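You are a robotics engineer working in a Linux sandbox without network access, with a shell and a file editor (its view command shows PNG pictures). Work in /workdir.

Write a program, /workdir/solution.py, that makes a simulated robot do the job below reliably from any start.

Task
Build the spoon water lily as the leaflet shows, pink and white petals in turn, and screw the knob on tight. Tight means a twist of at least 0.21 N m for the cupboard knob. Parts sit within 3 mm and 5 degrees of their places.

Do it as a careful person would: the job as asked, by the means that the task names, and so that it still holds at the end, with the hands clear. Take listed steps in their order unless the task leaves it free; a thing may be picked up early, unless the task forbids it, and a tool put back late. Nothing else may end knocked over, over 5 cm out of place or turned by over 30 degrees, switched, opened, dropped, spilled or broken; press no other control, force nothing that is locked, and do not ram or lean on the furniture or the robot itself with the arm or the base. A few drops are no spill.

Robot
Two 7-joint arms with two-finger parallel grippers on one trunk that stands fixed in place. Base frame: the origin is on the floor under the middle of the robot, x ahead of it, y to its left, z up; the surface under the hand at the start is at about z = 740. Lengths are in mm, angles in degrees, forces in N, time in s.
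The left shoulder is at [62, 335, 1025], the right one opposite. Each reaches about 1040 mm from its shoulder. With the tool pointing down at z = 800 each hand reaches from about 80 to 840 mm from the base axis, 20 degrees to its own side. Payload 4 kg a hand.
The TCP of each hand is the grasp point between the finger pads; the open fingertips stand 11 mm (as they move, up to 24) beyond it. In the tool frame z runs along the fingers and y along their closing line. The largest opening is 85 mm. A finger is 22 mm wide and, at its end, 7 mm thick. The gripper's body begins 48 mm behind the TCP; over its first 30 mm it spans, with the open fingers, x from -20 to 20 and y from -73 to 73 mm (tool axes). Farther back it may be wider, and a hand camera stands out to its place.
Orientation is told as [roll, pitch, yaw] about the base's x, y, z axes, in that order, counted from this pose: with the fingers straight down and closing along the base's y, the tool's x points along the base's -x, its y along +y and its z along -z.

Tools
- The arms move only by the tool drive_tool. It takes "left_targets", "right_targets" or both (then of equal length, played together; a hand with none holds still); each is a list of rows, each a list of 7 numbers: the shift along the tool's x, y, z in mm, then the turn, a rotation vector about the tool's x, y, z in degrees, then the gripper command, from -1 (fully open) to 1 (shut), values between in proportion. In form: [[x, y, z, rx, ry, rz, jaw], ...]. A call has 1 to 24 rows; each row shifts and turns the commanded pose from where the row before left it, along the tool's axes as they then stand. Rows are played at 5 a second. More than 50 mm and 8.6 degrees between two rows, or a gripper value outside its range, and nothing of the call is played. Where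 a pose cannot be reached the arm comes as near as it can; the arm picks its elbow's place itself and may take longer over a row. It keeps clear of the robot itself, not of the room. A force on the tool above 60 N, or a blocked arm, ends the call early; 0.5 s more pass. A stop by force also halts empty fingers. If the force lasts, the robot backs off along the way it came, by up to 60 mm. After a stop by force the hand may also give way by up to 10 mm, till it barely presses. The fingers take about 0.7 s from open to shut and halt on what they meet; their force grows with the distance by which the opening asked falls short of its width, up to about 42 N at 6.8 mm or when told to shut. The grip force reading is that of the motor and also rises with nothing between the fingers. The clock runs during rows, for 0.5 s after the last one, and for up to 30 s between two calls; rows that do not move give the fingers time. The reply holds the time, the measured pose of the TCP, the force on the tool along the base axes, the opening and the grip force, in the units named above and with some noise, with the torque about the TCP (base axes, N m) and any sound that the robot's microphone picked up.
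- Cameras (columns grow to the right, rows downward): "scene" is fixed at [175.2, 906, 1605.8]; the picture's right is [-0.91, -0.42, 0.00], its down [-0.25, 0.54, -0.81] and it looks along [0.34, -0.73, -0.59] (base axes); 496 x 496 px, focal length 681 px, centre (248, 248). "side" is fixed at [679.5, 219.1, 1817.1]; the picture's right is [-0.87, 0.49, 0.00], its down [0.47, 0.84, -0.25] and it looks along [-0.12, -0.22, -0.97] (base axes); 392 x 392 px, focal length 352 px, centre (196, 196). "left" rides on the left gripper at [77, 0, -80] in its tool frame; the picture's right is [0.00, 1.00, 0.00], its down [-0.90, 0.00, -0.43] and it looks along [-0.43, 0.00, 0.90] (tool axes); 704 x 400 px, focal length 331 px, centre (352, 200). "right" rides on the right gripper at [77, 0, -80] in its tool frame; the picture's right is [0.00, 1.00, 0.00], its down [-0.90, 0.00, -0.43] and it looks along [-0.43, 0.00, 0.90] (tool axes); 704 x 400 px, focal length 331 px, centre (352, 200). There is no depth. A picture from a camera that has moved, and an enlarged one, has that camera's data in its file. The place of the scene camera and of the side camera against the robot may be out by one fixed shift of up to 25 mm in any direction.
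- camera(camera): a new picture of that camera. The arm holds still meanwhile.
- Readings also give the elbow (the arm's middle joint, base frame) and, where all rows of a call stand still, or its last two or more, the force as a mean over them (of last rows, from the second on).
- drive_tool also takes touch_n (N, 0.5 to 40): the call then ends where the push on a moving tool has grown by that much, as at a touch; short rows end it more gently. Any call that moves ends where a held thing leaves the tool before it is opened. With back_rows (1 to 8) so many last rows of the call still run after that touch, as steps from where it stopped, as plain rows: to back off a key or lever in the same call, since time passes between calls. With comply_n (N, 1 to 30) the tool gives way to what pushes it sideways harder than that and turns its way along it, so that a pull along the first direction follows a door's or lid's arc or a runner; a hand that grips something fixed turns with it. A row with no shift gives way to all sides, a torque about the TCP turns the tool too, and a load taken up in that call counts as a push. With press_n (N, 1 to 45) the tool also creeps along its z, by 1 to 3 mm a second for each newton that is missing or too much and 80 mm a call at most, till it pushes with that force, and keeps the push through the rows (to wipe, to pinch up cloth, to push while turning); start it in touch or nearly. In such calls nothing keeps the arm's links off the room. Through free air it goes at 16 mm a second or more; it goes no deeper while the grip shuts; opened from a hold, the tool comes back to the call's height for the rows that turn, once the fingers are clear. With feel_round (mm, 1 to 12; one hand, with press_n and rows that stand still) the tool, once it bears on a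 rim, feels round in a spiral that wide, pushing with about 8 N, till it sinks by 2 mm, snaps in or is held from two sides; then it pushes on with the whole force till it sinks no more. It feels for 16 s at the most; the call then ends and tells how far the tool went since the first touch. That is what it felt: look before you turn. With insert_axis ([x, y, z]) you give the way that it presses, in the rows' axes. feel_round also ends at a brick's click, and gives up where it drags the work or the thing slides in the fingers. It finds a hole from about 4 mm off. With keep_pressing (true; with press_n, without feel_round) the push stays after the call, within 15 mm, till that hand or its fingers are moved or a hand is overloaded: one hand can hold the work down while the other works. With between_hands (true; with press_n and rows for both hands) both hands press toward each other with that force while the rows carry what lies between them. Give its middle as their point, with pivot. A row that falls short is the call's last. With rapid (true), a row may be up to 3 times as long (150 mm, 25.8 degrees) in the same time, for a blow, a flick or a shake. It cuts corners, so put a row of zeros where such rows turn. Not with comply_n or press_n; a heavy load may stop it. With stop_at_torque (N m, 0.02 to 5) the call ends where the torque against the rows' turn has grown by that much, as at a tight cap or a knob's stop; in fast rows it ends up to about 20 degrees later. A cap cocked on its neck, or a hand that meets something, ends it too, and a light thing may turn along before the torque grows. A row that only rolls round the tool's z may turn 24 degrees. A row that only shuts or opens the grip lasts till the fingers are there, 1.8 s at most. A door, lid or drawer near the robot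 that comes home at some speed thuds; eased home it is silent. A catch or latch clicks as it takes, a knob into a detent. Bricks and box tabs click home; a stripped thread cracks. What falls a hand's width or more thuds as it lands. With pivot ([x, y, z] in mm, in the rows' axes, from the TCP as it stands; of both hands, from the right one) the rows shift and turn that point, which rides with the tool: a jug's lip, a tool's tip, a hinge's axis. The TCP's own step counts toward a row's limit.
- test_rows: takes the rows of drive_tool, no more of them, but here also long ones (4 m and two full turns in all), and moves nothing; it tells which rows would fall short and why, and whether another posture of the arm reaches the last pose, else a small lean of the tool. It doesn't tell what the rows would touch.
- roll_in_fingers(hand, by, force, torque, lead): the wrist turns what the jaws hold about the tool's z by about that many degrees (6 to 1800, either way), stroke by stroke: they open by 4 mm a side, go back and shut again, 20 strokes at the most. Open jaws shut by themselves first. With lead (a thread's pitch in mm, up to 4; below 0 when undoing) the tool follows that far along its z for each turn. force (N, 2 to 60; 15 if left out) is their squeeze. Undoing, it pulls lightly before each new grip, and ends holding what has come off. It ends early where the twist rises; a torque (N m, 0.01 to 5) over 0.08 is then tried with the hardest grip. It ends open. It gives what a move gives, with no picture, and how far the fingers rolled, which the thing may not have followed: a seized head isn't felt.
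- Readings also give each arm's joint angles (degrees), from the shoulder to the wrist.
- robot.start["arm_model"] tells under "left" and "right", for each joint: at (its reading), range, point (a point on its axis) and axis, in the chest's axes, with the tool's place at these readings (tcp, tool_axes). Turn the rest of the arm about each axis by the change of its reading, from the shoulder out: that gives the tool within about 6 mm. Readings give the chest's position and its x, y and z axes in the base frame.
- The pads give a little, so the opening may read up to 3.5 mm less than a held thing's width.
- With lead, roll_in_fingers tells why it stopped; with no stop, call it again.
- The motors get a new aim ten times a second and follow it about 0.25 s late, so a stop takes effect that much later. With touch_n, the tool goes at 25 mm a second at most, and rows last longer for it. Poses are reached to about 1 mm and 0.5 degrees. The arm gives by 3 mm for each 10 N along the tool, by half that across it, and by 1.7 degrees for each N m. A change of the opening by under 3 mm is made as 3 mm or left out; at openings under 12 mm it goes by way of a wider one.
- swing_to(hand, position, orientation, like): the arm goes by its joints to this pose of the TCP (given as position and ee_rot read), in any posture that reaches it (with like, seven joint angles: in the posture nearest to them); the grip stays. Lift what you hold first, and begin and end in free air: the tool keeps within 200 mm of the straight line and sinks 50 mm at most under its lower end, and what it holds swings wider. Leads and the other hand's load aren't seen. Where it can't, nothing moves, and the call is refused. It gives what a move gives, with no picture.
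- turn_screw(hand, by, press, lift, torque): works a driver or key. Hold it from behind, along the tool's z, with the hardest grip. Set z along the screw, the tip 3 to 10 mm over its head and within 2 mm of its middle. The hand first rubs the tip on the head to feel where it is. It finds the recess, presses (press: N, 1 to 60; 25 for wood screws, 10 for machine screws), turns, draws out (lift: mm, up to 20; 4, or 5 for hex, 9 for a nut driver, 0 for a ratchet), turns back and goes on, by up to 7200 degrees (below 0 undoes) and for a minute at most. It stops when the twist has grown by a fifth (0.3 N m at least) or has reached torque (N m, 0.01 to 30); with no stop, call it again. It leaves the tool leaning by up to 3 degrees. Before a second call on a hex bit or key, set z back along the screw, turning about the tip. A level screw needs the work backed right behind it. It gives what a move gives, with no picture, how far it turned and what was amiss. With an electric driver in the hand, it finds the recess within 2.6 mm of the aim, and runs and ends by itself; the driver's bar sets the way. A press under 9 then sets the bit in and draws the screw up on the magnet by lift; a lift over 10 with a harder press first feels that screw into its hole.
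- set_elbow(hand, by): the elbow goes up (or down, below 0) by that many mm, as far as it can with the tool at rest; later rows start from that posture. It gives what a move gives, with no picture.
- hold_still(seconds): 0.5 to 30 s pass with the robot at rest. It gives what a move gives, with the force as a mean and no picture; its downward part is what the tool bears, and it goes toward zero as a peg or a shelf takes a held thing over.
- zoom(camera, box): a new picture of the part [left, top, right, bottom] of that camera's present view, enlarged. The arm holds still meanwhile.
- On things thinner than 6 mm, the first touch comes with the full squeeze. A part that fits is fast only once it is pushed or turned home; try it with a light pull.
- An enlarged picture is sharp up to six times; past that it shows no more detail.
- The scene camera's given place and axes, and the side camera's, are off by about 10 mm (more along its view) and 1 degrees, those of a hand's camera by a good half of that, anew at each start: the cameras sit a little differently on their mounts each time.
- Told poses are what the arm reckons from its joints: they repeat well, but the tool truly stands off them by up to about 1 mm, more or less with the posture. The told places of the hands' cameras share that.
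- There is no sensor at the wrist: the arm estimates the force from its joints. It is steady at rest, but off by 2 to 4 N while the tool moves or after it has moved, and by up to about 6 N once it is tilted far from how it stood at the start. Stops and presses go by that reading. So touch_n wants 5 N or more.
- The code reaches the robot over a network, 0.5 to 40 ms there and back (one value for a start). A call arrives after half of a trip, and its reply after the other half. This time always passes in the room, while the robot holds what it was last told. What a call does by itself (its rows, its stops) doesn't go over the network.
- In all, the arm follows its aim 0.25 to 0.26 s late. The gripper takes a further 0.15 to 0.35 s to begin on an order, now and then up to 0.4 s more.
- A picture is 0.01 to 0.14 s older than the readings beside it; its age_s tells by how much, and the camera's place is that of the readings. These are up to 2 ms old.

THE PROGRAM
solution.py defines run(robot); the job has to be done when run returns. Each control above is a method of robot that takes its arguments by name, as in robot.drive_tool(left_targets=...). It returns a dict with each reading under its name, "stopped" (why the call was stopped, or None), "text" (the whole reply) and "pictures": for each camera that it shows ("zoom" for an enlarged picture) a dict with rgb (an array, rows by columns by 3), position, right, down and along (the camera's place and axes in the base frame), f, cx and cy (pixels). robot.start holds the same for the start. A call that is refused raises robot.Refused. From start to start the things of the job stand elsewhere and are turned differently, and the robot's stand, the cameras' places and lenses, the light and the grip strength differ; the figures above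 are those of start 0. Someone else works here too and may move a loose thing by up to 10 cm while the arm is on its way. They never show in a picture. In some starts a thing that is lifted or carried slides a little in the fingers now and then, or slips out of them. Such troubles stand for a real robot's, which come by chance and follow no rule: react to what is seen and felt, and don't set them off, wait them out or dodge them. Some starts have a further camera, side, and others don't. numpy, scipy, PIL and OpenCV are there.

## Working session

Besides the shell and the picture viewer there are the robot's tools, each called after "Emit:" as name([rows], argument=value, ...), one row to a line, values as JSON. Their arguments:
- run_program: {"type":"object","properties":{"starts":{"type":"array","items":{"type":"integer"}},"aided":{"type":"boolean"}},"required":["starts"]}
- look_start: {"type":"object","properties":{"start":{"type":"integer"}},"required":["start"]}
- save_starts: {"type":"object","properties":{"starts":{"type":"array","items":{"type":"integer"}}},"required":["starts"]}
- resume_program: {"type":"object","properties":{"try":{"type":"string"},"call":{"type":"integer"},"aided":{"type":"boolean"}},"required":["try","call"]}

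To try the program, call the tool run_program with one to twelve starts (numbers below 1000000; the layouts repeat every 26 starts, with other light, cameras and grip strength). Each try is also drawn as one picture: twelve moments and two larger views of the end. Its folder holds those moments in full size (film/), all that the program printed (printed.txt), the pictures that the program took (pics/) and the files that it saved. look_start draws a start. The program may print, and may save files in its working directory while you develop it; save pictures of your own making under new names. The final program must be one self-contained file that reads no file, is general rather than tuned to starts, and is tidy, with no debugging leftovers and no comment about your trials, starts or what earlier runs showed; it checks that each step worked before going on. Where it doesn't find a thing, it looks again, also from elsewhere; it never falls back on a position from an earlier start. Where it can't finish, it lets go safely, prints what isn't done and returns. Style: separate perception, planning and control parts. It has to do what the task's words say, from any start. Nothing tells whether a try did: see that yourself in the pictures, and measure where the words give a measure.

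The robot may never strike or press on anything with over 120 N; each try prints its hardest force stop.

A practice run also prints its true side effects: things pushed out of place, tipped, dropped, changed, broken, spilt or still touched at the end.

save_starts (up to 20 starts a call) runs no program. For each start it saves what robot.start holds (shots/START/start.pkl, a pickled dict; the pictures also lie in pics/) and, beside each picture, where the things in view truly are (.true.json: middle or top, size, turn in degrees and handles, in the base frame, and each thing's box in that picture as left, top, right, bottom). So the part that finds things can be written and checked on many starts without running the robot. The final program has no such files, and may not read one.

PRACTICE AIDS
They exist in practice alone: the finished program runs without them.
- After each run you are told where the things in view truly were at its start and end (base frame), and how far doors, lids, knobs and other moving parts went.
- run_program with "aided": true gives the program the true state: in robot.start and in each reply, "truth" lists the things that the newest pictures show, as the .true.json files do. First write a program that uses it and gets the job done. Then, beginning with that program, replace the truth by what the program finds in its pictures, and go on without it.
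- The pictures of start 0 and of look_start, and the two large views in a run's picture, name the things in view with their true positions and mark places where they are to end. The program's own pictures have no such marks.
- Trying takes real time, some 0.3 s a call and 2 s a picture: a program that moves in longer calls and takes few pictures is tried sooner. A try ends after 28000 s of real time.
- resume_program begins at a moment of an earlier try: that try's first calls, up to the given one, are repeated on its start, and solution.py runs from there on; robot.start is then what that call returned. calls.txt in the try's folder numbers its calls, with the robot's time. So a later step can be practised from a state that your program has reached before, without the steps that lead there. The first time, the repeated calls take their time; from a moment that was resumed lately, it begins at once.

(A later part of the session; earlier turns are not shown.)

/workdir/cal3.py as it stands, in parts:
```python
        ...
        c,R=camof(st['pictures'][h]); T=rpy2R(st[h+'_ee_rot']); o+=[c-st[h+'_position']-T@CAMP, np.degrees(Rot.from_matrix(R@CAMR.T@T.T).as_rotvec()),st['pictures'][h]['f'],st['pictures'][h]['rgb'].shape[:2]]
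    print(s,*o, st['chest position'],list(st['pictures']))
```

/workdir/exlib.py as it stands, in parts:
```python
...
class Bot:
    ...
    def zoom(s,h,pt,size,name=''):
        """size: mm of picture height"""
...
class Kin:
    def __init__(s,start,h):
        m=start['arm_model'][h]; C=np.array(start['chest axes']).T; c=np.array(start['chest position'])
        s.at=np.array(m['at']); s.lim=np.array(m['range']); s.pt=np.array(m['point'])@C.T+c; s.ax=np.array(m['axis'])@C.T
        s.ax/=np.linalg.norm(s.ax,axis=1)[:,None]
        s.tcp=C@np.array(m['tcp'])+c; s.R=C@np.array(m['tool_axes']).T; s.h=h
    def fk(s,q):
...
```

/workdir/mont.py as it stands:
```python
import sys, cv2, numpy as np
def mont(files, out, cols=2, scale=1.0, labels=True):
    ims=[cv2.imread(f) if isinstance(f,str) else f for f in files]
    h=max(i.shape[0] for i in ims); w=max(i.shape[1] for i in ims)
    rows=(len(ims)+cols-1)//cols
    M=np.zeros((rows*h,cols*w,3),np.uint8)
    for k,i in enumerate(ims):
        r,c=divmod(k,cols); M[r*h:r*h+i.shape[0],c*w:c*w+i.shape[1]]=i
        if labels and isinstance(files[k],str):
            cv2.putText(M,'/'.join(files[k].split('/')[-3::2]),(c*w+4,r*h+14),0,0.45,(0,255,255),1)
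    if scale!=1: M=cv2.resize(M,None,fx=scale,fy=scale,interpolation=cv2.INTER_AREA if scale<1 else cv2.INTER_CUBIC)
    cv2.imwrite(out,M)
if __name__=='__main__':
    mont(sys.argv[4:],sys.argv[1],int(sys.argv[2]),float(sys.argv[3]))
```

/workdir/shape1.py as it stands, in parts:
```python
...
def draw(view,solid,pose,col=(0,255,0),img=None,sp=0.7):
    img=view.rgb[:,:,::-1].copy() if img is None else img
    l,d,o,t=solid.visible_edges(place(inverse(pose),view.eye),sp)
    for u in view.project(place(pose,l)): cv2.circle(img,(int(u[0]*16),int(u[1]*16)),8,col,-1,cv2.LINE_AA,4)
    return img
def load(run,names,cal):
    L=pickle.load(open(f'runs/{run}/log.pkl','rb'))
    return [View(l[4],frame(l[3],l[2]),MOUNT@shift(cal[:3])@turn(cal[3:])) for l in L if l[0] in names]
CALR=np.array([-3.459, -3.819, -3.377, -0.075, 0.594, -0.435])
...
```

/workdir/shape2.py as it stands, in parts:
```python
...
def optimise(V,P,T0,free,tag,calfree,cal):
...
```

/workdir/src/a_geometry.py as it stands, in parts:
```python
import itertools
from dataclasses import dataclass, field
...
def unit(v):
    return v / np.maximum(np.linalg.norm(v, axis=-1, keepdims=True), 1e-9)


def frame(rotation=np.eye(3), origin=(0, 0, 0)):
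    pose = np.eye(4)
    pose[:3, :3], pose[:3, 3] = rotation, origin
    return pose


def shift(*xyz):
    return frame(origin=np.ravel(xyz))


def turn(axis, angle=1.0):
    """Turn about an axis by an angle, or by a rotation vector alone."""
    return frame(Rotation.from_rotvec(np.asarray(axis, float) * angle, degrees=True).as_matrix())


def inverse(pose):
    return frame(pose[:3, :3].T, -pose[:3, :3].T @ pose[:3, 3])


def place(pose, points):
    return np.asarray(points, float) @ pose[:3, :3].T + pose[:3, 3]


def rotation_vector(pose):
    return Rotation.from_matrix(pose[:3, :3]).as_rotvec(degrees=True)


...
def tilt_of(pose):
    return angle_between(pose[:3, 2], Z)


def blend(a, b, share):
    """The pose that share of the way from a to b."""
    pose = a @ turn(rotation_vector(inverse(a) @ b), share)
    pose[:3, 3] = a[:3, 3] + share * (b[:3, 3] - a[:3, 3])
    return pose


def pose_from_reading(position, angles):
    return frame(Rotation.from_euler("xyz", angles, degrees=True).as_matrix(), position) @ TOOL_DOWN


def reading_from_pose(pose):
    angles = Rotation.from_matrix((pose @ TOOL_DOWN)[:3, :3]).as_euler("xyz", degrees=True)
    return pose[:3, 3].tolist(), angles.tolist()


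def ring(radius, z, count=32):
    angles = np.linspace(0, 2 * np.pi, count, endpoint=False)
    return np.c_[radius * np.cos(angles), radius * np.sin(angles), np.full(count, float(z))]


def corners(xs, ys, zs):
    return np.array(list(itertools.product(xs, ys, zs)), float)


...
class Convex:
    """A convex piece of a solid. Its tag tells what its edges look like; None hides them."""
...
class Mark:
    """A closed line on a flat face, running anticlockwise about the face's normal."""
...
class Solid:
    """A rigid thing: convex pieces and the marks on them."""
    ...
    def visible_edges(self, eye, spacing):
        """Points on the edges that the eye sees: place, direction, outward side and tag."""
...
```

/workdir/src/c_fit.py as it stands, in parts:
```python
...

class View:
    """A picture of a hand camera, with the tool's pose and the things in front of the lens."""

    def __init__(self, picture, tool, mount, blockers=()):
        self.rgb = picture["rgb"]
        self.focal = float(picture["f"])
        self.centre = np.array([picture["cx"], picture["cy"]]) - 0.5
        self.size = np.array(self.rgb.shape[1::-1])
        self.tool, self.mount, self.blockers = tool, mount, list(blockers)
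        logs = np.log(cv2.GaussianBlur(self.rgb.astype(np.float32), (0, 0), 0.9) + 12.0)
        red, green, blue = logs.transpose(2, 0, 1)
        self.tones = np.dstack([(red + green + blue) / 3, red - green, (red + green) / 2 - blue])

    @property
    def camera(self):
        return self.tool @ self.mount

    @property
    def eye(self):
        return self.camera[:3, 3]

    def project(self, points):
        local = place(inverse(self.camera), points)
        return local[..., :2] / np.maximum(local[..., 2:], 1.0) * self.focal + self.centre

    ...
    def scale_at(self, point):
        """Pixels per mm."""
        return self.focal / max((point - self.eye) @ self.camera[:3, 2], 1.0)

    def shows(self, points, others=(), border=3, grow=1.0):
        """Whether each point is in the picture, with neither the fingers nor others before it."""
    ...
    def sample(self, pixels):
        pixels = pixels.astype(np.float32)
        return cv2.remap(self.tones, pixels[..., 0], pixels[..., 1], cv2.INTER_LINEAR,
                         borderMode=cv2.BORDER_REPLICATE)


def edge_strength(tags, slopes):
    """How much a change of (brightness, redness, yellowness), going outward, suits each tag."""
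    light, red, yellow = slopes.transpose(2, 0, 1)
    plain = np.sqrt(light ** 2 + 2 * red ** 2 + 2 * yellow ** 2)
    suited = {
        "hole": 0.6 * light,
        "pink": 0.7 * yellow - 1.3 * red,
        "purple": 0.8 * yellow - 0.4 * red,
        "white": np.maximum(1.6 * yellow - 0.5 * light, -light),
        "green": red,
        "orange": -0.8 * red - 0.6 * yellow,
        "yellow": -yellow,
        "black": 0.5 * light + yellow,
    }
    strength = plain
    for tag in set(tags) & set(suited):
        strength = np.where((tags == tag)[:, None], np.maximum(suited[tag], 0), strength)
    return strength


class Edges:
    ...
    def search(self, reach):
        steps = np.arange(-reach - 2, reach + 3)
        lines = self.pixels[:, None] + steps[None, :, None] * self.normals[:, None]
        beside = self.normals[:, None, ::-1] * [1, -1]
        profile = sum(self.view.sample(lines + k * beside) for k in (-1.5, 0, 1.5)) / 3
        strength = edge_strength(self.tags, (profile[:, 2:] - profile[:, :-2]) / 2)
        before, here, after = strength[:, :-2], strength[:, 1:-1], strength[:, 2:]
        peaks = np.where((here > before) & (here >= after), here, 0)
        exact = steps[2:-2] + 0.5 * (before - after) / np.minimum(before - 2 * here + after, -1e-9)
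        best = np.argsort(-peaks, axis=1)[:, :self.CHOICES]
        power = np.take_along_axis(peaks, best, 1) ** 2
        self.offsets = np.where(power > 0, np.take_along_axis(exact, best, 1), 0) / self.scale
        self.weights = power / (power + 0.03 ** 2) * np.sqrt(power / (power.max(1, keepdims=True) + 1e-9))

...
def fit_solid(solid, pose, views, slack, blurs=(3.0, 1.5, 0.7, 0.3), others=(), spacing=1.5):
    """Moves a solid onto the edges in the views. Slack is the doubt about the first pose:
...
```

View /workdir/v/a.png

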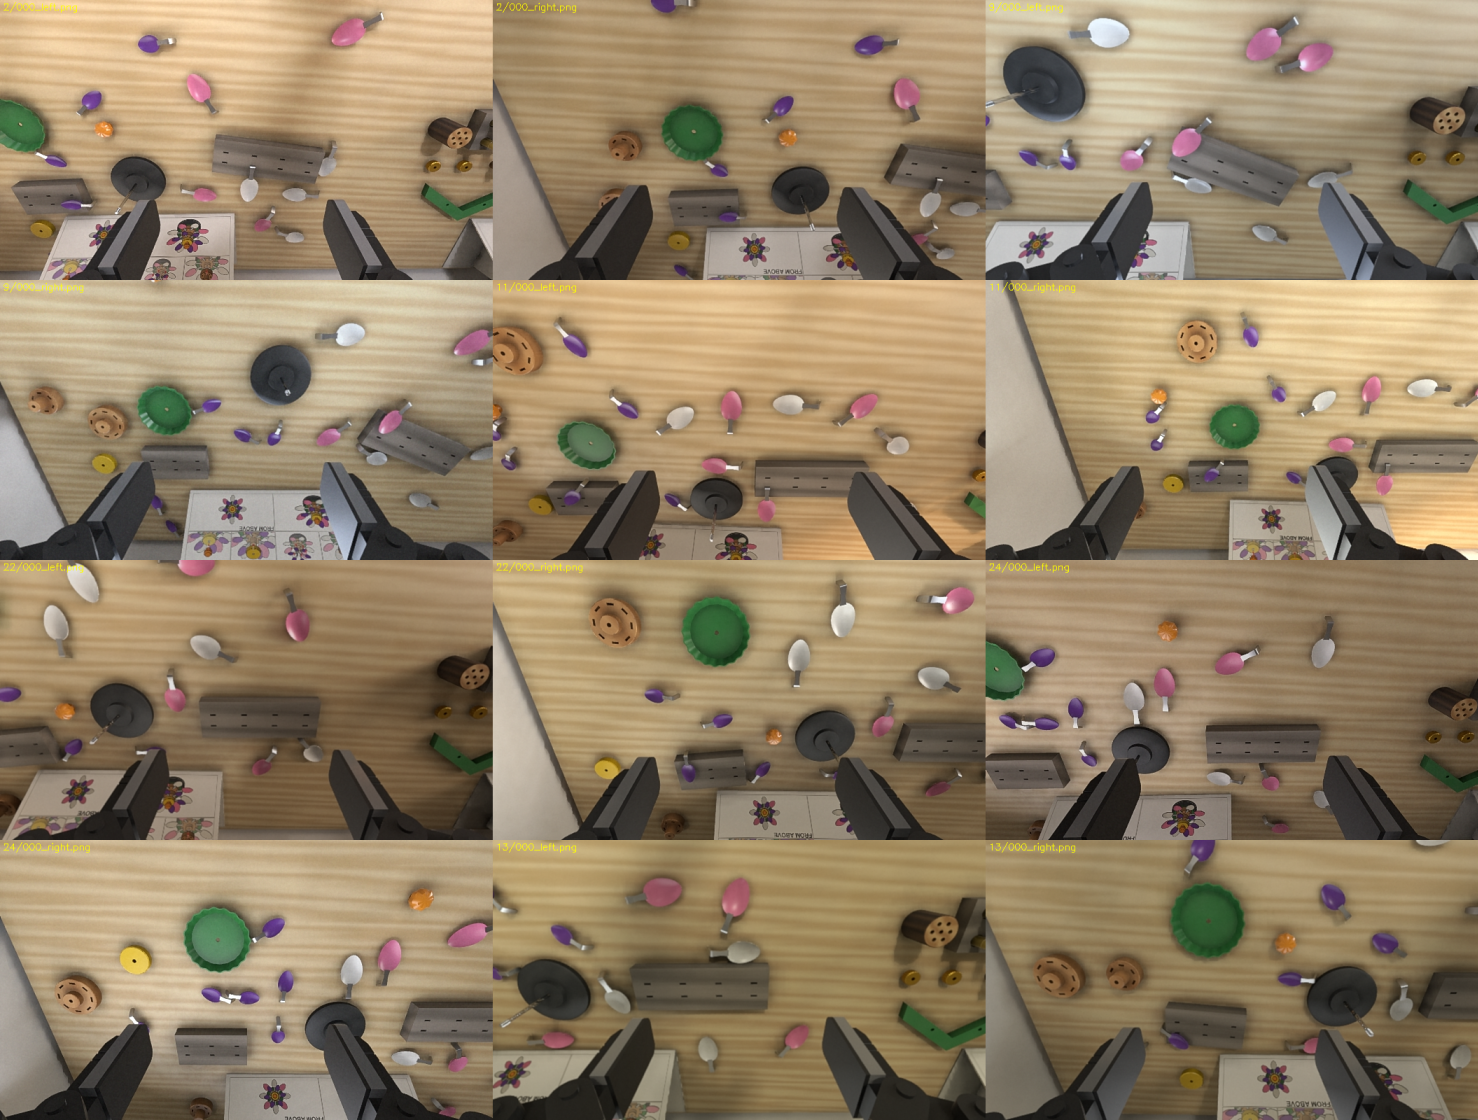

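```bash
cd /workdir; cat > shape4.py <<'EOF'
from shape1 import *
import shape2,sys
def lathe(prof,tag=None,n=32,**k): return Convex(np.vstack([ring(r,z,n) for r,z in prof]),tag,**k)
def hole(r,z): return Mark(ring(r,z,24))
def stand(r1,h1,r2,h2,rb,hb,tag): return Solid([lathe([(r1,0),(r1,h1),(r2,h2)],'black',48,crease=30),lathe([(rb,2),(rb,hb)],'plain'),lathe([(3,5),(3,109.8),(1.8,111)],'steel',12)])
def tin(r0,r1,h,rh,t,tag): return Solid([lathe([(r0,0),(r1,h)],'green',48,crease=170)],[])
def knob(rf,hf,rn,hn,r,h1,h2,rt,h,tag): return Solid([lathe([(rf,0),(rf,hf),(rn,hn+.5)],'orange',crease=170),lathe([(rn,hn),(r,h1),(r,h2),(rt,h)],'orange',crease=170)])
def disc(r,h,c,rh,tag): return Solid([lathe([(r,0),(r,h-c),(r-c,h)],'yellow',crease=170)],[hole(rh,h)])
def hub(r,h,rb,hb,rs,sw,st,rh,tag,n=8):
    sl=[Mark(place(turn(Z,360/n*k),[[rs-st/2,-sw/2,h],[rs+st/2,-sw/2,h],[rs+st/2,sw/2,h],[rs-st/2,sw/2,h]])) for k in range(n)]
    return Solid([lathe([(r,0),(r,h-1),(r-1,h)],'plain',crease=170),lathe([(rb,1),(rb,hb-1),(rb-1,hb)],'plain',crease=170)],sl+[hole(rh,hb)])
ims=[]
def go(fn,name,P,T,fixed=(),cal=0.0):
    shape2.spoon=fn; V=load('007_start0',name,CALR)
    import io,contextlib
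    f=io.StringIO()
    with contextlib.redirect_stdout(f): Q,s,T=shape2.optimise(V,P,T,[k for k in P if k not in fixed],'',cal,CALR)
    print(name,f.getvalue().split('\n')[-3]); ims.extend(draw(v,s,T,sp=1.5)[:,152:552] for v in V[-2:])
go(stand,['stand','rod'],dict(r1=60,h1=7,r2=55,h2=10,rb=25,hb=19),shift(653.9,-133.2,739.5))
go(tin,['tin'],dict(r0=45,r1=56,h=15,rh=3.5,t=1.5),shift(396.7,-260,739.5),('rh','t'))
go(knob,['knob'],dict(rf=9,hf=2,rn=7,hn=4,r=15.3,h1=10,h2=19,rt=10.5,h=26),shift(538.6,-195.6,739.5))
go(disc,['disc'],dict(r=25,h=12,c=1,rh=3.5),shift(807,-509,739.5),('c',))
go(hub,['large'],dict(r=38,h=20,rb=15,hb=32,rs=30,sw=11,st=3.8,rh=3.5),shift(504,-536.5,739.4)@turn(Z,174.7),('rs',))
go(lambda **k:hub(n=6,**k),['small'],dict(r=28,h=20,rb=12,hb=43,rs=20,sw=9,st=3.8,rh=3.5),shift(479.2,-407,739.2)@turn(Z,-51),('hb',))
mont(ims[:2]+ims[3:8]+ims[-1:],'v/a.png',4)
EOF
python3 shape4.py
```

```text
['stand', 'rod'] 0.2 0.11 {'r1': 60.27, 'h1': 7.09, 'r2': 55.55, 'h2': 9.7, 'rb': 25.2, 'hb': 18.2} [-3.46 -3.82 -3.38 -0.07  0.59 -0.43] [ 654.27 -133.43  740.17] tilt 0.37
['tin'] 0.2 0.232 {'r0': 44.05, 'r1': 55.99, 'h': 16.86} [-3.46 -3.82 -3.38 -0.07  0.59 -0.43] [ 396.54 -259.89  737.8 ] tilt 0.46
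['knob'] 0.2 0.066 {'rf': 8.79, 'hf': 1.98, 'rn': 6.61, 'hn': 5.82, 'r': 15.4, 'h1': 12.22, 'h2': 21.05, 'rt': 11.3, 'h': 26.02} [-3.46 -3.82 -3.38 -0.07  0.59 -0.43] [ 538.34 -196.13  738.54] tilt 0.99
['disc'] 0.2 0.045 {'r': 25.49, 'h': 13.17, 'rh': 3.61} [-3.46 -3.82 -3.38 -0.07  0.59 -0.43] [ 803.7  -509.32  741.05] tilt 1.14
['large'] 0.2 0.132 {'r': 38.21, 'h': 19.17, 'rb': 15.1, 'hb': 31.29, 'sw': 10.63, 'st': 3.16, 'rh': 3.3} [-3.46 -3.82 -3.38 -0.07  0.59 -0.43] [ 503.94 -536.68  739.64] tilt 0.04
['small'] 0.2 0.112 {'r': 27.86, 'h': 19.85, 'rb': 11.99, 'rs': 20.09, 'sw': 8.82, 'st': 3.24, 'rh': 3.37} [-3.46 -3.82 -3.38 -0.07  0.59 -0.43] [ 479.15 -407.29  738.78] tilt 0.27
```

View /workdir/v/a.png

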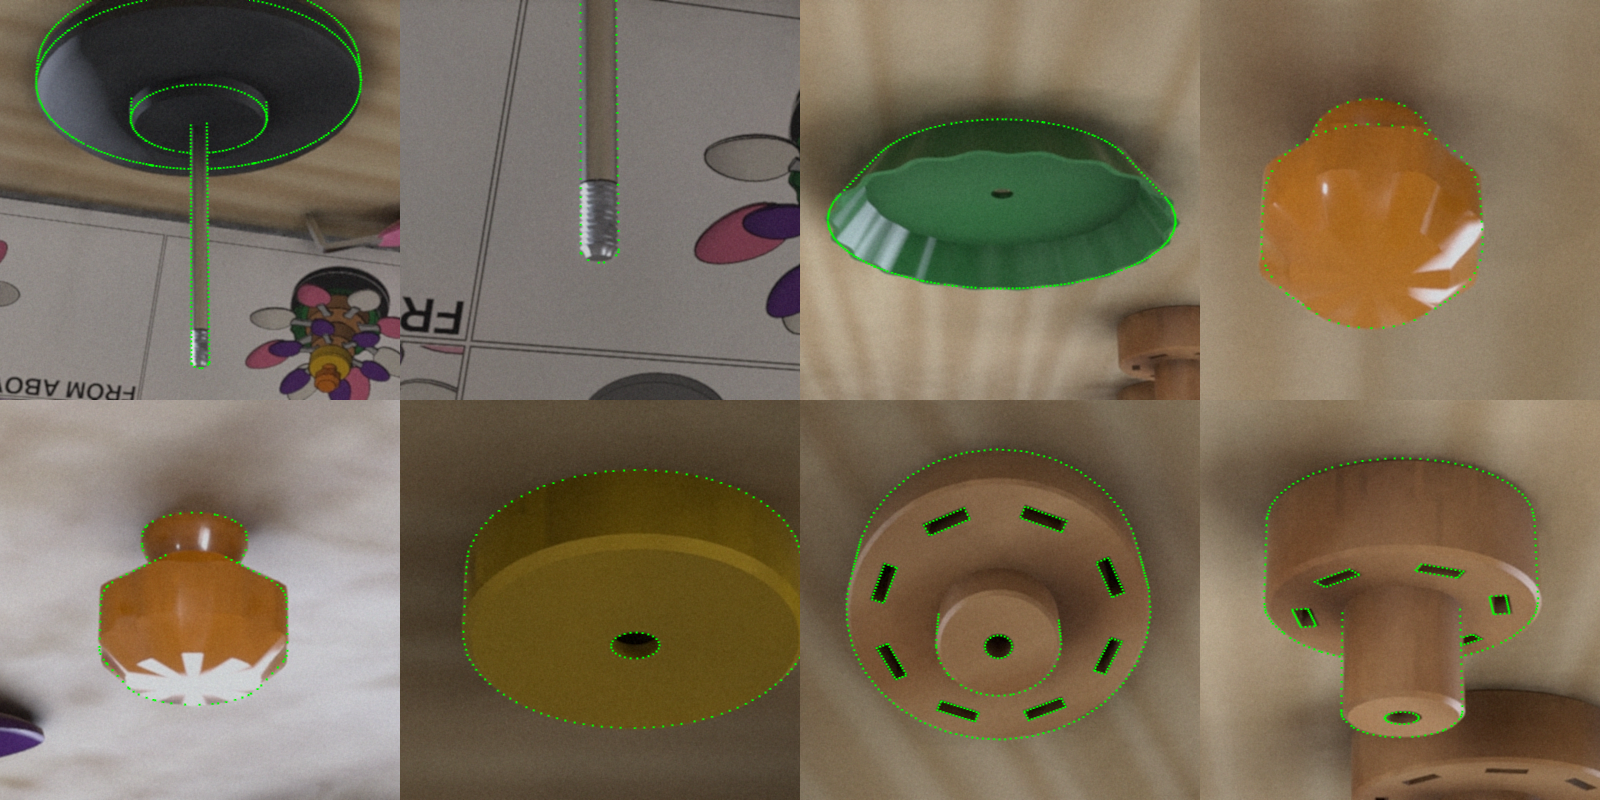

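```bash
cd /workdir; cat > src/b_models.py <<'EOF'


# ======================================================================================
# Shapes of the parts and of the hand
# ======================================================================================

def lathe(profile, tag=None, count=32, crease=170.0):
    return Convex(np.vstack([ring(radius, z, count) for radius, z in profile]), tag, crease)


def slot_mark(pose, width):
    """The mouth of a slot whose long side runs along the y axis of the pose."""
    return Mark(place(pose, np.array([[-1, -1, 0], [1, -1, 0], [1, 1, 0], [-1, 1, 0]]) * [1.8, width / 2, 0]))


class Hub(Solid):
    """A wooden disc with a ring of slots and a boss. The origin is in its bottom face."""

    FACE = 20.0

    def __init__(self, radius, boss, height, slots, slot_radius, slot_width):
        self.height, self.boss = height, boss
        self.slots = [turn(Z, 360 / slots * k) @ shift(slot_radius, 0, self.FACE) for k in range(slots)]
        super().__init__(
            [lathe([(radius - 1, 0), (radius, 1), (radius, self.FACE - 1), (radius - 1, self.FACE)], "wood"),
             lathe([(boss, 1), (boss, height - 1), (boss - 1, height)], "wood")],
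            [slot_mark(slot, slot_width) for slot in self.slots] + [Mark(ring(3.5, height, 24))])


class Spoon(Solid):
    """A spoon as it stands in a slot: the origin is the tang's tip, z runs up the tang and
    the bowl lies toward +x."""

    RISE, THICK = 13.5, 2.8

    def __init__(self, colour, width, bend, stem, waist, bowl):
        (waist_at, waist_width), (bowl_at, length, breadth, depth, proud) = waist, bowl
        self.colour, self.width, self.bend, self.bowl_size = colour, width, bend, (length, breadth)
        self.stem = shift(0, 0, bend) @ turn(Y, -self.RISE)
        self.bowl = self.stem @ shift(bowl_at + length / 2, 0, proud)
        wide, thick = [-width / 2, width / 2], [-self.THICK / 2, self.THICK / 2]
        narrow = [-waist_width / 2, waist_width / 2]
        tang = np.vstack([corners([-0.5, 0.5], [1.6 - width / 2, width / 2 - 1.6], [0]),
                          corners(thick, wide, [2.7, bend - 1.0]),
                          place(self.stem, corners([0.8, 1.4], wide, thick[1:]))])
        root = np.vstack([corners([1.1], wide, thick), corners([waist_at + 0.2], narrow, thick)])
        neck = np.vstack([corners([stem], wide, thick), corners([waist_at - 0.2], narrow, thick)])
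        egg = ring(1, 0, 28)
        egg[:, 1] *= 1 - 0.15 * egg[:, 0]
        egg *= [length / 2, breadth / 2, 0]
        shell = [egg] + [egg * share - [0, 0, 1.5 + depth * (1 - share ** 2)] for share in (1, 0.75, 0.4)]
        super().__init__([Convex(tang, "steel"), Convex(place(self.stem, root), "steel"),
                          Convex(place(self.stem, neck), "steel"),
                          Convex(place(self.bowl, np.vstack(shell)), colour)])


def rack_solid(length, breadth, columns, pitch, rows, slot_width):
    places = [shift(x, (k - (columns - 1) / 2) * pitch, RACK_HEIGHT)
              for k in range(columns) for x in (-rows / 2, rows / 2)]
    block = corners([-breadth / 2, breadth / 2], [-length / 2, length / 2], [0, RACK_HEIGHT])
    return Solid([Convex(block, "grey")], [slot_mark(pose, slot_width) for pose in places])


ROD_TOP, STAND_SEAT, RACK_HEIGHT = 111.0, 20.0, 20.0
TIN_FLOOR, TIN_HEIGHT, TIN_RADII = 1.5, 16.0, (44.0, 55.8)
DISC_HEIGHT, KNOB_HEIGHT = 12.0, 26.0

SOUP_SPOON = dict(width=10.0, bend=20.0, stem=28.6, waist=(15.5, 7.1), bowl=(25.5, 55.8, 37.6, 7.5, 1.0))
SHAPES = {
    "stand": Solid([lathe([(60, 0), (60, 9.5), (57, 12)], "black", 48), lathe([(25, 2), (25, STAND_SEAT)]),
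                    lathe([(3, 5), (3, ROD_TOP - 1.2), (1.8, ROD_TOP)], "steel", 12)]),
    "tin": Solid([lathe([(TIN_RADII[0], 0), (TIN_RADII[1], TIN_HEIGHT)], "green", 48)]),
    "large hub": Hub(38.0, 15.0, 32.0, 8, 30.0, 11.0),
    "small hub": Hub(28.0, 12.0, 43.0, 6, 20.0, 9.0),
    "disc": Solid([lathe([(25, 0), (25, DISC_HEIGHT - 1), (24, DISC_HEIGHT)], "yellow")],
                  [Mark(ring(3.5, DISC_HEIGHT, 24))]),
    "knob": Solid([lathe([(8.8, 0), (8.8, 2), (6.6, 6.3)], "orange"),
                   lathe([(6.6, 5.8), (15.4, 12), (15.4, 21), (11.3, KNOB_HEIGHT)], "orange")]),
    "pink spoon": Spoon("pink", **SOUP_SPOON),
    "white spoon": Spoon("white", **SOUP_SPOON),
    "teaspoon": Spoon("purple", 8.0, 19.3, 20.9, (11.8, 5.6), (18.0, 41.5, 27.9, 5.3, 0.7)),
}

CAMERA_MOUNT = shift(77, 0, -80) @ turn(Y, -25.4) @ turn(Z, 90)
WIDEST = 85.0


def fingertip(opening):
    """How far the fingertips stand beyond the TCP; they swing forward as they close."""
    return float(np.sqrt(57.5 ** 2 - (opening / 2 - 5.6) ** 2) - 33.0)


def prism(half_depth, outline):
    return np.array([(x, y, z) for x in (-half_depth, half_depth) for y, z in outline], float)


@functools.cache
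def fingers_solid(opening):
    inner, tip = opening / 2, fingertip(opening)
    swing = opening / WIDEST
    one_side = [corners([-11, 11], [inner, inner + 7], [tip - 38, tip]),
                corners([-9, 9], [inner + 6, inner + 13], [tip - 40, tip - 5]),
                prism(15, [(inner + 1, tip - 38), (inner + 14, tip - 36), (inner + 33, tip - 41),
                           (65 + 5 * swing, -58 - 25 * swing), (58 + 5 * swing, -72 - 21 * swing), (30, -88)]),
                prism(20, [(inner + 2, tip - 50), (inner + 13, tip - 44), (20, -84), (7, -78)])]
    return Solid([Convex(points * [1, side, 1]) for points in one_side for side in (-1, 1)])


HAND_BODY = Solid([
    Convex(prism(15, [(-17, -48), (17, -48), (-42, -80), (42, -80), (-36, -97), (36, -97)])),
    lathe([(40, -96), (40, -260)], count=12), lathe([(45, -250), (62, -290), (62, -330), (45, -360)], count=12),
    Convex(corners([-56, -30], [-17, 17], [-119, -78])),
    Convex(place(CAMERA_MOUNT, corners([-20, 20], [-15, 15], [-29, -3]))),
    Convex(np.vstack([corners([35], [-8, 8], [-125, -113]), corners([72], [-8, 8], [-109, -97])])),
    Convex(corners([30, 81], [-46, 46], [-161, -135]))])
EOF
sed -i 's/^import itertools/import functools\nimport itertools/' src/a_geometry.py
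python3 - <<'EOF'
import re
p='/workdir/src/c_fit.py'; s=open(p).read()
old=s[s.index("        logs = np.log("):s.index("    @property\n    def camera")]
s=s.replace(old,"        self.smooth = cv2.GaussianBlur(self.rgb.astype(np.float32), (0, 0), 0.9) + 12.0\n\n")
s=s.replace("cv2.remap(self.tones,","cv2.remap(self.smooth,")
s=s.replace("""        strength = edge_strength(self.tags, (profile[:, 2:] - profile[:, :-2]) / 2)
""","""        level = cv2.blur(profile, (13, 1), borderType=cv2.BORDER_REPLICATE)[:, 1:-1]
        strength = edge_strength(self.tags, (profile[:, 2:] - profile[:, :-2]) / (2 * level) @ TONES)
""")
s=s.replace('''class View:''','''TONES = np.array([[1 / 3, 1, 0.5], [1 / 3, -1, 0.5], [1 / 3, 0, -1]], np.float32)  # light, red, yellow


class View:''')
s=s.replace('''        "black":''','''        "wood": np.maximum(-2.5 * red - 1.5 * yellow, 0.5 * plain),
        "black":''')
open(p,'w').write(s)
EOF
cat > src/e_arm.py <<'EOF'


# ======================================================================================
# Planning: the arms' postures
# ======================================================================================

class Arm:
    """The kinematics of one arm, for many postures at once."""

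    ELBOW_TWISTS = (0.0, -15.0, 15.0, -30.0, 30.0, -50.0, 50.0)
    MARGINS = np.array([8.0, 8.0, 8.0, 5.0, 8.0, 4.0, 5.0])
    LEAST_ELBOW_BEND, LEAST_WRIST_BEND = 20.0, 12.0

    def __init__(self, start, hand):
        model = start["arm_model"][hand]
        chest = frame(np.array(start["chest axes"]).T, start["chest position"])
        self.points, self.axes = place(chest, model["point"]), unit(np.array(model["axis"]) @ chest[:3, :3].T)
        self.tool = chest @ frame(np.array(model["tool_axes"]).T, model["tcp"])
        tool, points, axes, _ = self.forward(-np.array([model["at"]]))
        self.tool, self.points, self.axes = tool[0], points[0], axes[0]
        self.low, self.high = np.array(model["range"]).T + [self.MARGINS, -self.MARGINS]
        self.low[3], self.low[5] = self.LEAST_ELBOW_BEND, self.LEAST_WRIST_BEND
        self.shoulder = self.points[1]
        self.wrist = place(inverse(self.tool), self.points[5])
        self.links = np.linalg.norm(self.points[[3, 5]] - self.points[[1, 3]], axis=1)

    def forward(self, postures, joints=7):
        """Tool poses, the joints' points and axes, and the turn that the first joints make."""
        moved = np.tile(np.eye(4), (len(postures), 1, 1))
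        points, axes = [], []
        for point, axis, angles in list(zip(self.points, self.axes, np.radians(postures).T))[:joints]:
            points.append(moved[:, :3, :3] @ point + moved[:, :3, 3])
            axes.append(moved[:, :3, :3] @ axis)
            cross = np.cross(np.eye(3), axis)
            angles = angles[:, None, None]
            moved[:, :3, :3] = moved[:, :3, :3] @ (np.eye(3) + np.sin(angles) * cross
                                                   + (1 - np.cos(angles)) * cross @ cross)
            moved[:, :3, 3] = points[-1] - moved[:, :3, :3] @ point
        return moved @ self.tool, np.stack(points, 1), np.stack(axes, 1), moved

    def solve(self, poses, twists):
        """Elbow-up postures for the poses with the third joint given; NaN where there is none."""
        wrists = poses[:, :3, :3] @ self.wrist + poses[:, :3, 3]
        reach = wrists - self.shoulder
        upper, fore = self.links
        bend = np.arccos(np.clip(((reach ** 2).sum(1) - upper ** 2 - fore ** 2) / (2 * upper * fore), -1, 0.98))
        lean = (np.arctan2(np.hypot(reach[:, 0], reach[:, 1]), reach[:, 2])
                - np.arctan2(fore * np.sin(bend), upper + fore * np.cos(bend)))
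        signs = np.sign(self.axes[:, 2])
        postures = np.zeros((len(poses), 7))
        postures[:, [0, 1, 3]] = np.degrees([signs[0] * np.arctan2(reach[:, 1], reach[:, 0]), lean, bend]).T
        postures[:, 2] = twists
        for _ in range(7):
            _, points, axes, moved = self.forward(postures, 4)
            wrist = moved[:, :3, :3] @ self.points[5] + moved[:, :3, 3]
            slopes = np.cross(axes, wrist[:, None] - points)[:, [0, 1, 3]]
            steps = np.linalg.solve(slopes @ slopes.transpose(0, 2, 1) + 25 * np.eye(3),
                                    slopes @ (wrists - wrist)[..., None])[..., 0]
            postures[:, [0, 1, 3]] += np.degrees(np.clip(steps, -0.4, 0.4))
        rest = moved[:, :3, :3].transpose(0, 2, 1) @ poses[:, :3, :3] @ self.tool[:3, :3].T
        postures[:, 4] = signs[4] * np.degrees(np.arctan2(rest[:, 1, 2], rest[:, 0, 2]))
        postures[:, 5] = np.degrees(np.arccos(np.clip(rest[:, 2, 2], -1, 1)))
        postures[:, 6] = signs[6] * np.degrees(np.arctan2(rest[:, 2, 1], -rest[:, 2, 0]))
        good = (np.linalg.norm(wrists - wrist, axis=1) < 1) & (self.room(postures) > 0).all(1)
        return np.where(good[:, None], postures, np.nan)

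    def room(self, postures):
        return np.minimum(postures - self.low, self.high - postures)

    def postures_along(self, paths):
        """For each short path of tool poses, the easiest postures that follow it, and their strain."""
        paths = np.array(paths)
        count, length, twists = len(paths), paths.shape[1], len(self.ELBOW_TWISTS)
        found = self.solve(np.repeat(paths, twists, axis=0).reshape(-1, 4, 4),
                           np.tile(np.repeat(self.ELBOW_TWISTS, length), count)).reshape(count, twists, length, 7)
        strain = (np.maximum(1 - self.room(found) / 15, 0) ** 2).sum(3).max(2) + np.abs(found[:, :, 0, 2]) / 50
        jumps = np.abs(np.diff(found, axis=2)).max((2, 3), initial=0)
        strain = np.where(jumps < 60, np.nan_to_num(strain, nan=np.inf), np.inf)
        best = strain.argmin(1)
        return found[np.arange(count), best], strain[np.arange(count), best]
EOF
cat > src/g_hand.py <<'EOF'


# ======================================================================================
# Control: one hand's moves, grip and camera
# ======================================================================================

class Hand:
    """One arm of the robot, as it last reported itself."""

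    def __init__(self, robot, name, readings):
        self.robot, self.name, self.readings = robot, name, readings
        self.arm = Arm(robot.start, name)
        self.mount, self.calibrated = CAMERA_MOUNT, False
        self.jaw = 1 - 2 * min(self.opening / WIDEST, 1)
        self.lens = robot.start["pictures"][name]

    def reading(self, what):
        return self.readings[f"{self.name}_{what}"]

    @property
    def pose(self):
        return pose_from_reading(self.reading("position"), self.reading("ee_rot"))

    @property
    def posture(self):
        return np.array(self.reading("joint angles"))

    @property
    def opening(self):
        return float(self.reading("width"))

    @property
    def force(self):
        return np.array(self.reading("force"))

    def call(self, control, **arguments):
        reply = getattr(self.robot, control)(**arguments)
        self.readings.update(reply)
        return reply

    def play(self, rows, **options):
        """Plays rows of six numbers with the present grip; returns why they were stopped, if so."""
        rows = [[*map(float, row), self.jaw] for row in rows]
        for first in range(0, len(rows), 24):
            reply = self.call("drive_tool", **{f"{self.name}_targets": rows[first:first + 24]}, **options)
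            if reply["stopped"]:
                return reply["stopped"]
        return None

    def line(self, target, pace=30.0, still=0, **options):
        """Moves the tool straight to a pose, by at most pace mm a row, then rests some rows."""
        way = inverse(self.pose) @ target
        count = int(max(np.linalg.norm(way[:3, 3]) / pace, np.linalg.norm(rotation_vector(way)) / 7)) + 1
        stations = [blend(np.eye(4), way, k / count) for k in range(count + 1)]
        steps = [inverse(a) @ b for a, b in zip(stations, stations[1:])]
        return self.play([[*step[:3, 3], *rotation_vector(step)] for step in steps] + [[0] * 6] * still, **options)

    def settle(self, target, point=(0, 0, 0), tolerance=0.4):
        """Corrects the tool's pose till a point that rides on it is where the target puts it."""
        for _ in range(5):
            miss = np.linalg.norm(place(self.pose, point) - place(target, point))
            if miss < tolerance and np.linalg.norm(rotation_vector(inverse(self.pose) @ target)) < 0.6:
                break
            self.line(blend(self.pose, target, 1.0 if miss > 2 else 0.75), pace=10, still=2)

    def swing(self, target, posture):
        position, orientation = reading_from_pose(target)
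        return self.call("swing_to", hand=self.name, position=position, orientation=orientation,
                         like=posture.tolist())["stopped"]

    def rest(self, seconds=0.5):
        self.call("hold_still", seconds=seconds)

    def grip(self, opening):
        self.jaw = float(np.clip(1 - 2 * opening / WIDEST, -1, 1))
        self.play([[0] * 6])

    def view_from(self, picture):
        return View(picture, self.pose, self.mount, [(fingers_solid(round(self.opening)), self.pose)])

    def look(self, points=None, margin=6.0):
        """A picture of the hand's camera, enlarged on the given points with a margin in mm."""
        whole = self.view_from(self.lens)
        if points is not None:
            pixels = np.clip(whole.project(points), 0, whole.size)
            span = np.ptp(pixels, axis=0) + 2 * margin * whole.scale_at(np.mean(points, axis=0))
            size = whole.size * max((span / whole.size).max(), 1 / 6)
            if size[0] < 0.9 * whole.size[0]:
                first = np.clip((pixels.min(0) + pixels.max(0) - size) / 2, 0, whole.size - size)
                box = [*first.tolist(), *(first + size).tolist()]
                return self.view_from(self.robot.zoom(camera=self.name, box=box)["pictures"]["zoom"])
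        return self.view_from(self.robot.camera(camera=self.name)["pictures"][self.name])
EOF
cat > dev.py <<'EOF'
import glob,pickle
from mont import mont
exec(''.join(open(f).read() for f in sorted(glob.glob('/workdir/src/*.py'))))
np.set_printoptions(precision=2,suppress=True,linewidth=170)
def draw(view,solid,pose,col=(0,255,0),img=None,sp=1.0):
    img=view.rgb[:,:,::-1].copy() if img is None else img
    l,d,o,t=solid.visible_edges(place(inverse(pose),view.eye),sp); P=place(pose,l)
    for u in view.project(P[view.shows(P)]): cv2.circle(img,(int(u[0]*16),int(u[1]*16)),8,col,-1,cv2.LINE_AA,4)
    return img
def start(s): return pickle.load(open(f'/workdir/shots/{s}/start.pkl','rb'))
EOF
python3 - <<'EOF'
from dev import *
import time
for s in (0,1):
  st=start(s)
  for h in('left','right'):
    a=Arm(st,h); T=pose_from_reading(st[h+'_position'],st[h+'_ee_rot']); q=np.array(st[h+'_joint angles'])
    print(a.axes.round(2).tolist(),a.links,a.wrist); print(q,a.solve(T[None],[q[2]]))
t=time.time(); r=a.postures_along([[T,T@shift(0,0,50)]]*200); print(time.time()-t,r[0][0],r[1][0])
EOF
```

```text
[[0.0, 0.0, -1.0], [-0.0, 1.0, 0.0], [-0.0, -0.0, 1.0], [-0.0, 1.0, 0.0], [0.0, 0.0, 1.0], [-0.0, 1.0, 0.0], [0.0, -0.0, 1.0]] [420.8  314.43] [  -0.03   -0.23 -309.5 ]
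[ 21.2  24.  -19.6  73.2   7.9  84.2 140. ] [[ 21.24  23.93 -19.6   73.28   7.89  84.09 139.82]]
[[0.0, 0.0, 1.0], [-0.0, 1.0, 0.0], [0.0, -0.0, -1.0], [-0.0, 1.0, -0.0], [0.0, -0.0, -1.0], [-0.0, 1.0, -0.0], [0.0, -0.0, -1.0]] [420.74 314.36] [  -0.06    0.25 -309.5 ]
[  33.7   27.5   63.7   79.8  -24.5   87.3 -151.7] [[  33.73   27.52   63.7    79.81  -24.48   87.31 -151.58]]
[[0.0, 0.0, -1.0], [-0.0, 1.0, 0.0], [0.0, 0.0, 1.0], [-0.0, 1.0, -0.0], [-0.0, 0.0, 1.0], [-0.0, 1.0, -0.0], [0.0, 0.0, 1.0]] [420.77 314.38] [  -0.14   -0.21 -309.5 ]
[ -1.1  18.9 -39.8  77.7  12.   87.6 142.3] [[ -1.05  18.95 -39.8   77.71  12.03  87.57 142.19]]
[[0.0, 0.0, 1.0], [-0.0, 1.0, 0.0], [0.0, 0.0, -1.0], [-0.0, 1.0, -0.0], [0.0, -0.0, -1.0], [-0.0, 1.0, -0.0], [-0.0, -0.0, -1.0]] [420.79 314.46] [  -0.03    0.08 -309.5 ]
[-26.9  14.7 -60.1  82.1  12.7  90.3 147.8] [[-26.95  14.64 -60.1   82.16  12.59  90.27 147.77]]
0.03507566452026367 [[ 18.76   7.4    0.    83.51  -0.09  88.96 161.25]
 [ 18.76   8.06   0.    91.89  -0.09  79.92 161.25]] 0.17365777637061133
```

```bash
cd /workdir; cat > exb.py <<'EOF'

import pickle, time
np.set_printoptions(precision=2,suppress=True,linewidth=170)
CAL={'right':[-3.459,-3.819,-3.377,-0.075,0.594,-0.435],'left':[-6.9,1.24,-5.06,0.44,-0.5,-0.34]}
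LOG=[]
def hands(robot):
    if 'arm_model' not in robot.start or 'left' not in robot.start.get('pictures',{}):
        s0=pickle.load(open('/workdir/shots/0/start.pkl','rb')); print('resume keys',[k for k in robot.start if 'left' not in k and 'right' not in k])
        for k in s0: robot.start.setdefault(k,s0[k])
        robot.start['pictures']=s0['pictures']
    rd=dict(robot.start); H={n:Hand(robot,n,rd) for n in('left','right')}
    for n,h in H.items(): c=np.array(CAL[n]); h.mount=CAMERA_MOUNT@shift(c[:3])@turn(c[3:]); h.calibrated=True
    return H
def st(h,tag,stop=None): print(f"{tag:10s} t={h.readings['time_s']} p={h.pose[:3,3]} F={h.force} w={h.opening} g={h.reading('grip_force')}",stop or '',{k:v for k,v in h.readings.items() if 'sound' in k}); [h.readings.pop(k) for k in list(h.readings) if 'sound' in k]
def goto(h,path,high=900):
    top=shift(0,0,max(0,high-path[0][2,3]))@path[0]
    q,s=h.arm.postures_along([[top]+list(path)]); assert np.isfinite(s[0]),'no posture'
    if h.pose[2,3]<high-5: h.line(shift(0,0,high-h.pose[2,3])@h.pose)
    h.swing(top,q[0,0]); h.line(path[0],still=2)
def best(h,paths):
    q,s=h.arm.postures_along(paths); print('strain',s); return int(np.argmin(s))
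def see(h,kind,pose,slack,tag='',others=(),blurs=(2,1,.5,.3)):
    S=SHAPES[kind]; v=h.look(place(pose,S.points)); f=fit_solid(S,pose,[v],slack,blurs,others)
    d=inverse(pose)@f.pose; print('see',kind,tag,'moved',d[:3,3],rotation_vector(d),'at',f.pose[:3,3],'tilt %.1f score %.2f'%(tilt_of(f.pose),f.score),f.count)
    LOG.append((tag,kind,{'rgb':v.rgb,'f':v.focal,'cx':v.centre[0]+.5,'cy':v.centre[1]+.5},v.tool,v.mount,h.opening,f.pose)); return f.pose
def scene_zoom(robot,pt,size,cam='scene'):
    p=pickle.load(open('/workdir/shots/0/start.pkl','rb'))['pictures'][cam]; d=np.array(pt)-p['position']; z=d@p['along']; u=p['cx']+p['f']*d@p['right']/z; v=p['cy']+p['f']*d@p['down']/z; s=p['f']*size/z/2
    robot.zoom(camera=cam,box=[u-s,v-s,u+s,v+s])
def save(): pickle.dump(LOG,open('log.pkl','wb'))
EOF
cat > ex4.py <<'EOF'
def run(robot):
    H=hands(robot); R=H['right']; L=H['left']
    try:
        goto(L,[shift(350,480,1000)@turn(Z,90)@TOOL_DOWN])
        stand=shift(654.1,-133.3,739.6); tin=shift(396.6,-260,739.4)
        G=[turn(Z,a)@shift(49.9,0,8.3)@turn(Y,36.4)@TOOL_DOWN@turn(Z,s)@shift(0,0,-fingertip(9)) for a in range(0,360,45) for s in(90,-90)]
        k=best(R,[[tin@g@shift(0,0,-50),tin@g,stand@shift(0,0,130)@g,stand@shift(0,0,20)@g] for g in G[6:12]]); g=G[6+k]
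        R.grip(9); goto(R,[tin@g@shift(0,0,-50),tin@g])
        tin=see(R,'tin',tin,[3,3,.5,.3,.3,.01],'pre')
        R.line(tin@g@shift(0,0,-12)); R.settle(tin@g@shift(0,0,-12)); st(R,'down',R.line(tin@g,touch_n=8))
        R.grip(0); st(R,'grip'); R.line(shift(0,0,40)@R.pose,still=2); st(R,'lifted')
        held=inverse(R.pose)@see(R,'tin',R.pose@inverse(g),[3,3,3,4,4,.01],'held')
        goto(R,[stand@shift(0,0,125)@inverse(held),stand@shift(0,0,20)@inverse(held)])
        stand=see(R,'stand',stand,[2,2,.5,.1,.1,.01],'stand',[(SHAPES['tin'],R.pose@held)])
        held=inverse(R.pose)@see(R,'tin',R.pose@held,[3,3,3,4,4,.01],'held')
        T=stand@shift(0,0,114)@inverse(held); R.line(T); R.settle(T,held[:3,3]); see(R,'tin',R.pose@held,[3,3,3,4,4,.01],'over'); st(R,'over')
        st(R,'in',R.line(stand@shift(0,0,100)@inverse(held),touch_n=6))
        st(R,'in',R.line(stand@shift(0,0,10)@inverse(held),touch_n=6)); print('tin z',(inverse(stand)@R.pose@held)[:3,3]); print(R.readings['text'][:120])
        R.grip(14); st(R,'open'); R.line(R.pose@shift(0,0,-50),still=2)
        see(R,'tin',stand@shift(0,0,20),[3,3,3,4,4,.01],'placed')
        hub=shift(504,-536.5,739.4)@turn(Z,174.7)
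        G=[turn(Z,a)@shift(0,0,32-9+fingertip(30))@TOOL_DOWN for a in range(0,360,30)]
        k=best(R,[[hub@g@shift(0,0,-50),hub@g] for g in G]); g=G[k]
        R.grip(42); goto(R,[hub@g@shift(0,0,-50),hub@g])
        hub=see(R,'large hub',hub,[3,3,1,.3,.3,3],'pre')
        R.line(hub@g@shift(0,0,-12)); R.settle(hub@g@shift(0,0,-12)); st(R,'down',R.line(hub@g,touch_n=8))
        R.grip(0); st(R,'grip'); R.line(shift(0,0,40)@R.pose,still=2); st(R,'lifted')
        held=inverse(R.pose)@see(R,'large hub',R.pose@inverse(g),[3,3,3,4,4,3],'held')
        A=[stand@turn(Z,a) for a in range(0,360,30)]; k=best(R,[[a@shift(0,0,z)@inverse(held) for z in(125,20)] for a in A]); a=A[k]
        goto(R,[a@shift(0,0,z)@inverse(held) for z in(125,20)])
        a=see(R,'stand',a,[2,2,.5,.1,.1,.01],'stand',[(SHAPES['large hub'],R.pose@held),(SHAPES['tin'],stand@shift(0,0,20))])
        held=inverse(R.pose)@see(R,'large hub',R.pose@held,[3,3,3,4,4,3],'held')
        T=a@shift(0,0,114)@inverse(held); R.line(T); R.settle(T,held[:3,3]); st(R,'over')
        st(R,'in',R.line(a@shift(0,0,100)@inverse(held),touch_n=6))
        st(R,'in',R.line(a@shift(0,0,10)@inverse(held),touch_n=8)); print('hub z',(inverse(stand)@R.pose@held)[:3,3])
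        R.grip(42); st(R,'open'); R.line(R.pose@shift(0,0,-60),still=2)
        hub=see(R,'large hub',a@shift(0,0,21.5),[3,3,5,2,2,3],'placed'); print(hub.round(4).tolist())
        scene_zoom(robot,stand[:3,3]+[0,0,50],200)
    finally: save()
EOF
cat src/*.py exb.py ex4.py > solution.py
cat > showlog.py <<'EOF'
from dev import *
import sys
L=pickle.load(open(f'runs/{sys.argv[1]}/log.pkl','rb')); ims=[]
idx=[int(a) for a in sys.argv[2:]] or range(len(L))
for i in idx:
    tag,kind,pic,tool,mount,w,pose=L[i]; v=View(pic,tool,mount,[(fingers_solid(round(w)),tool)])
    im=draw(v,SHAPES[kind],pose,sp=1.5); cv2.putText(im,f'{i} {tag} {kind}',(5,20),0,.7,(0,255,255),2); ims.append(im)
mont(ims,'v/a.png',3 if len(ims)>4 else 2,0.7 if len(ims)>4 else 1)
EOF
```

```text
(no output)
```

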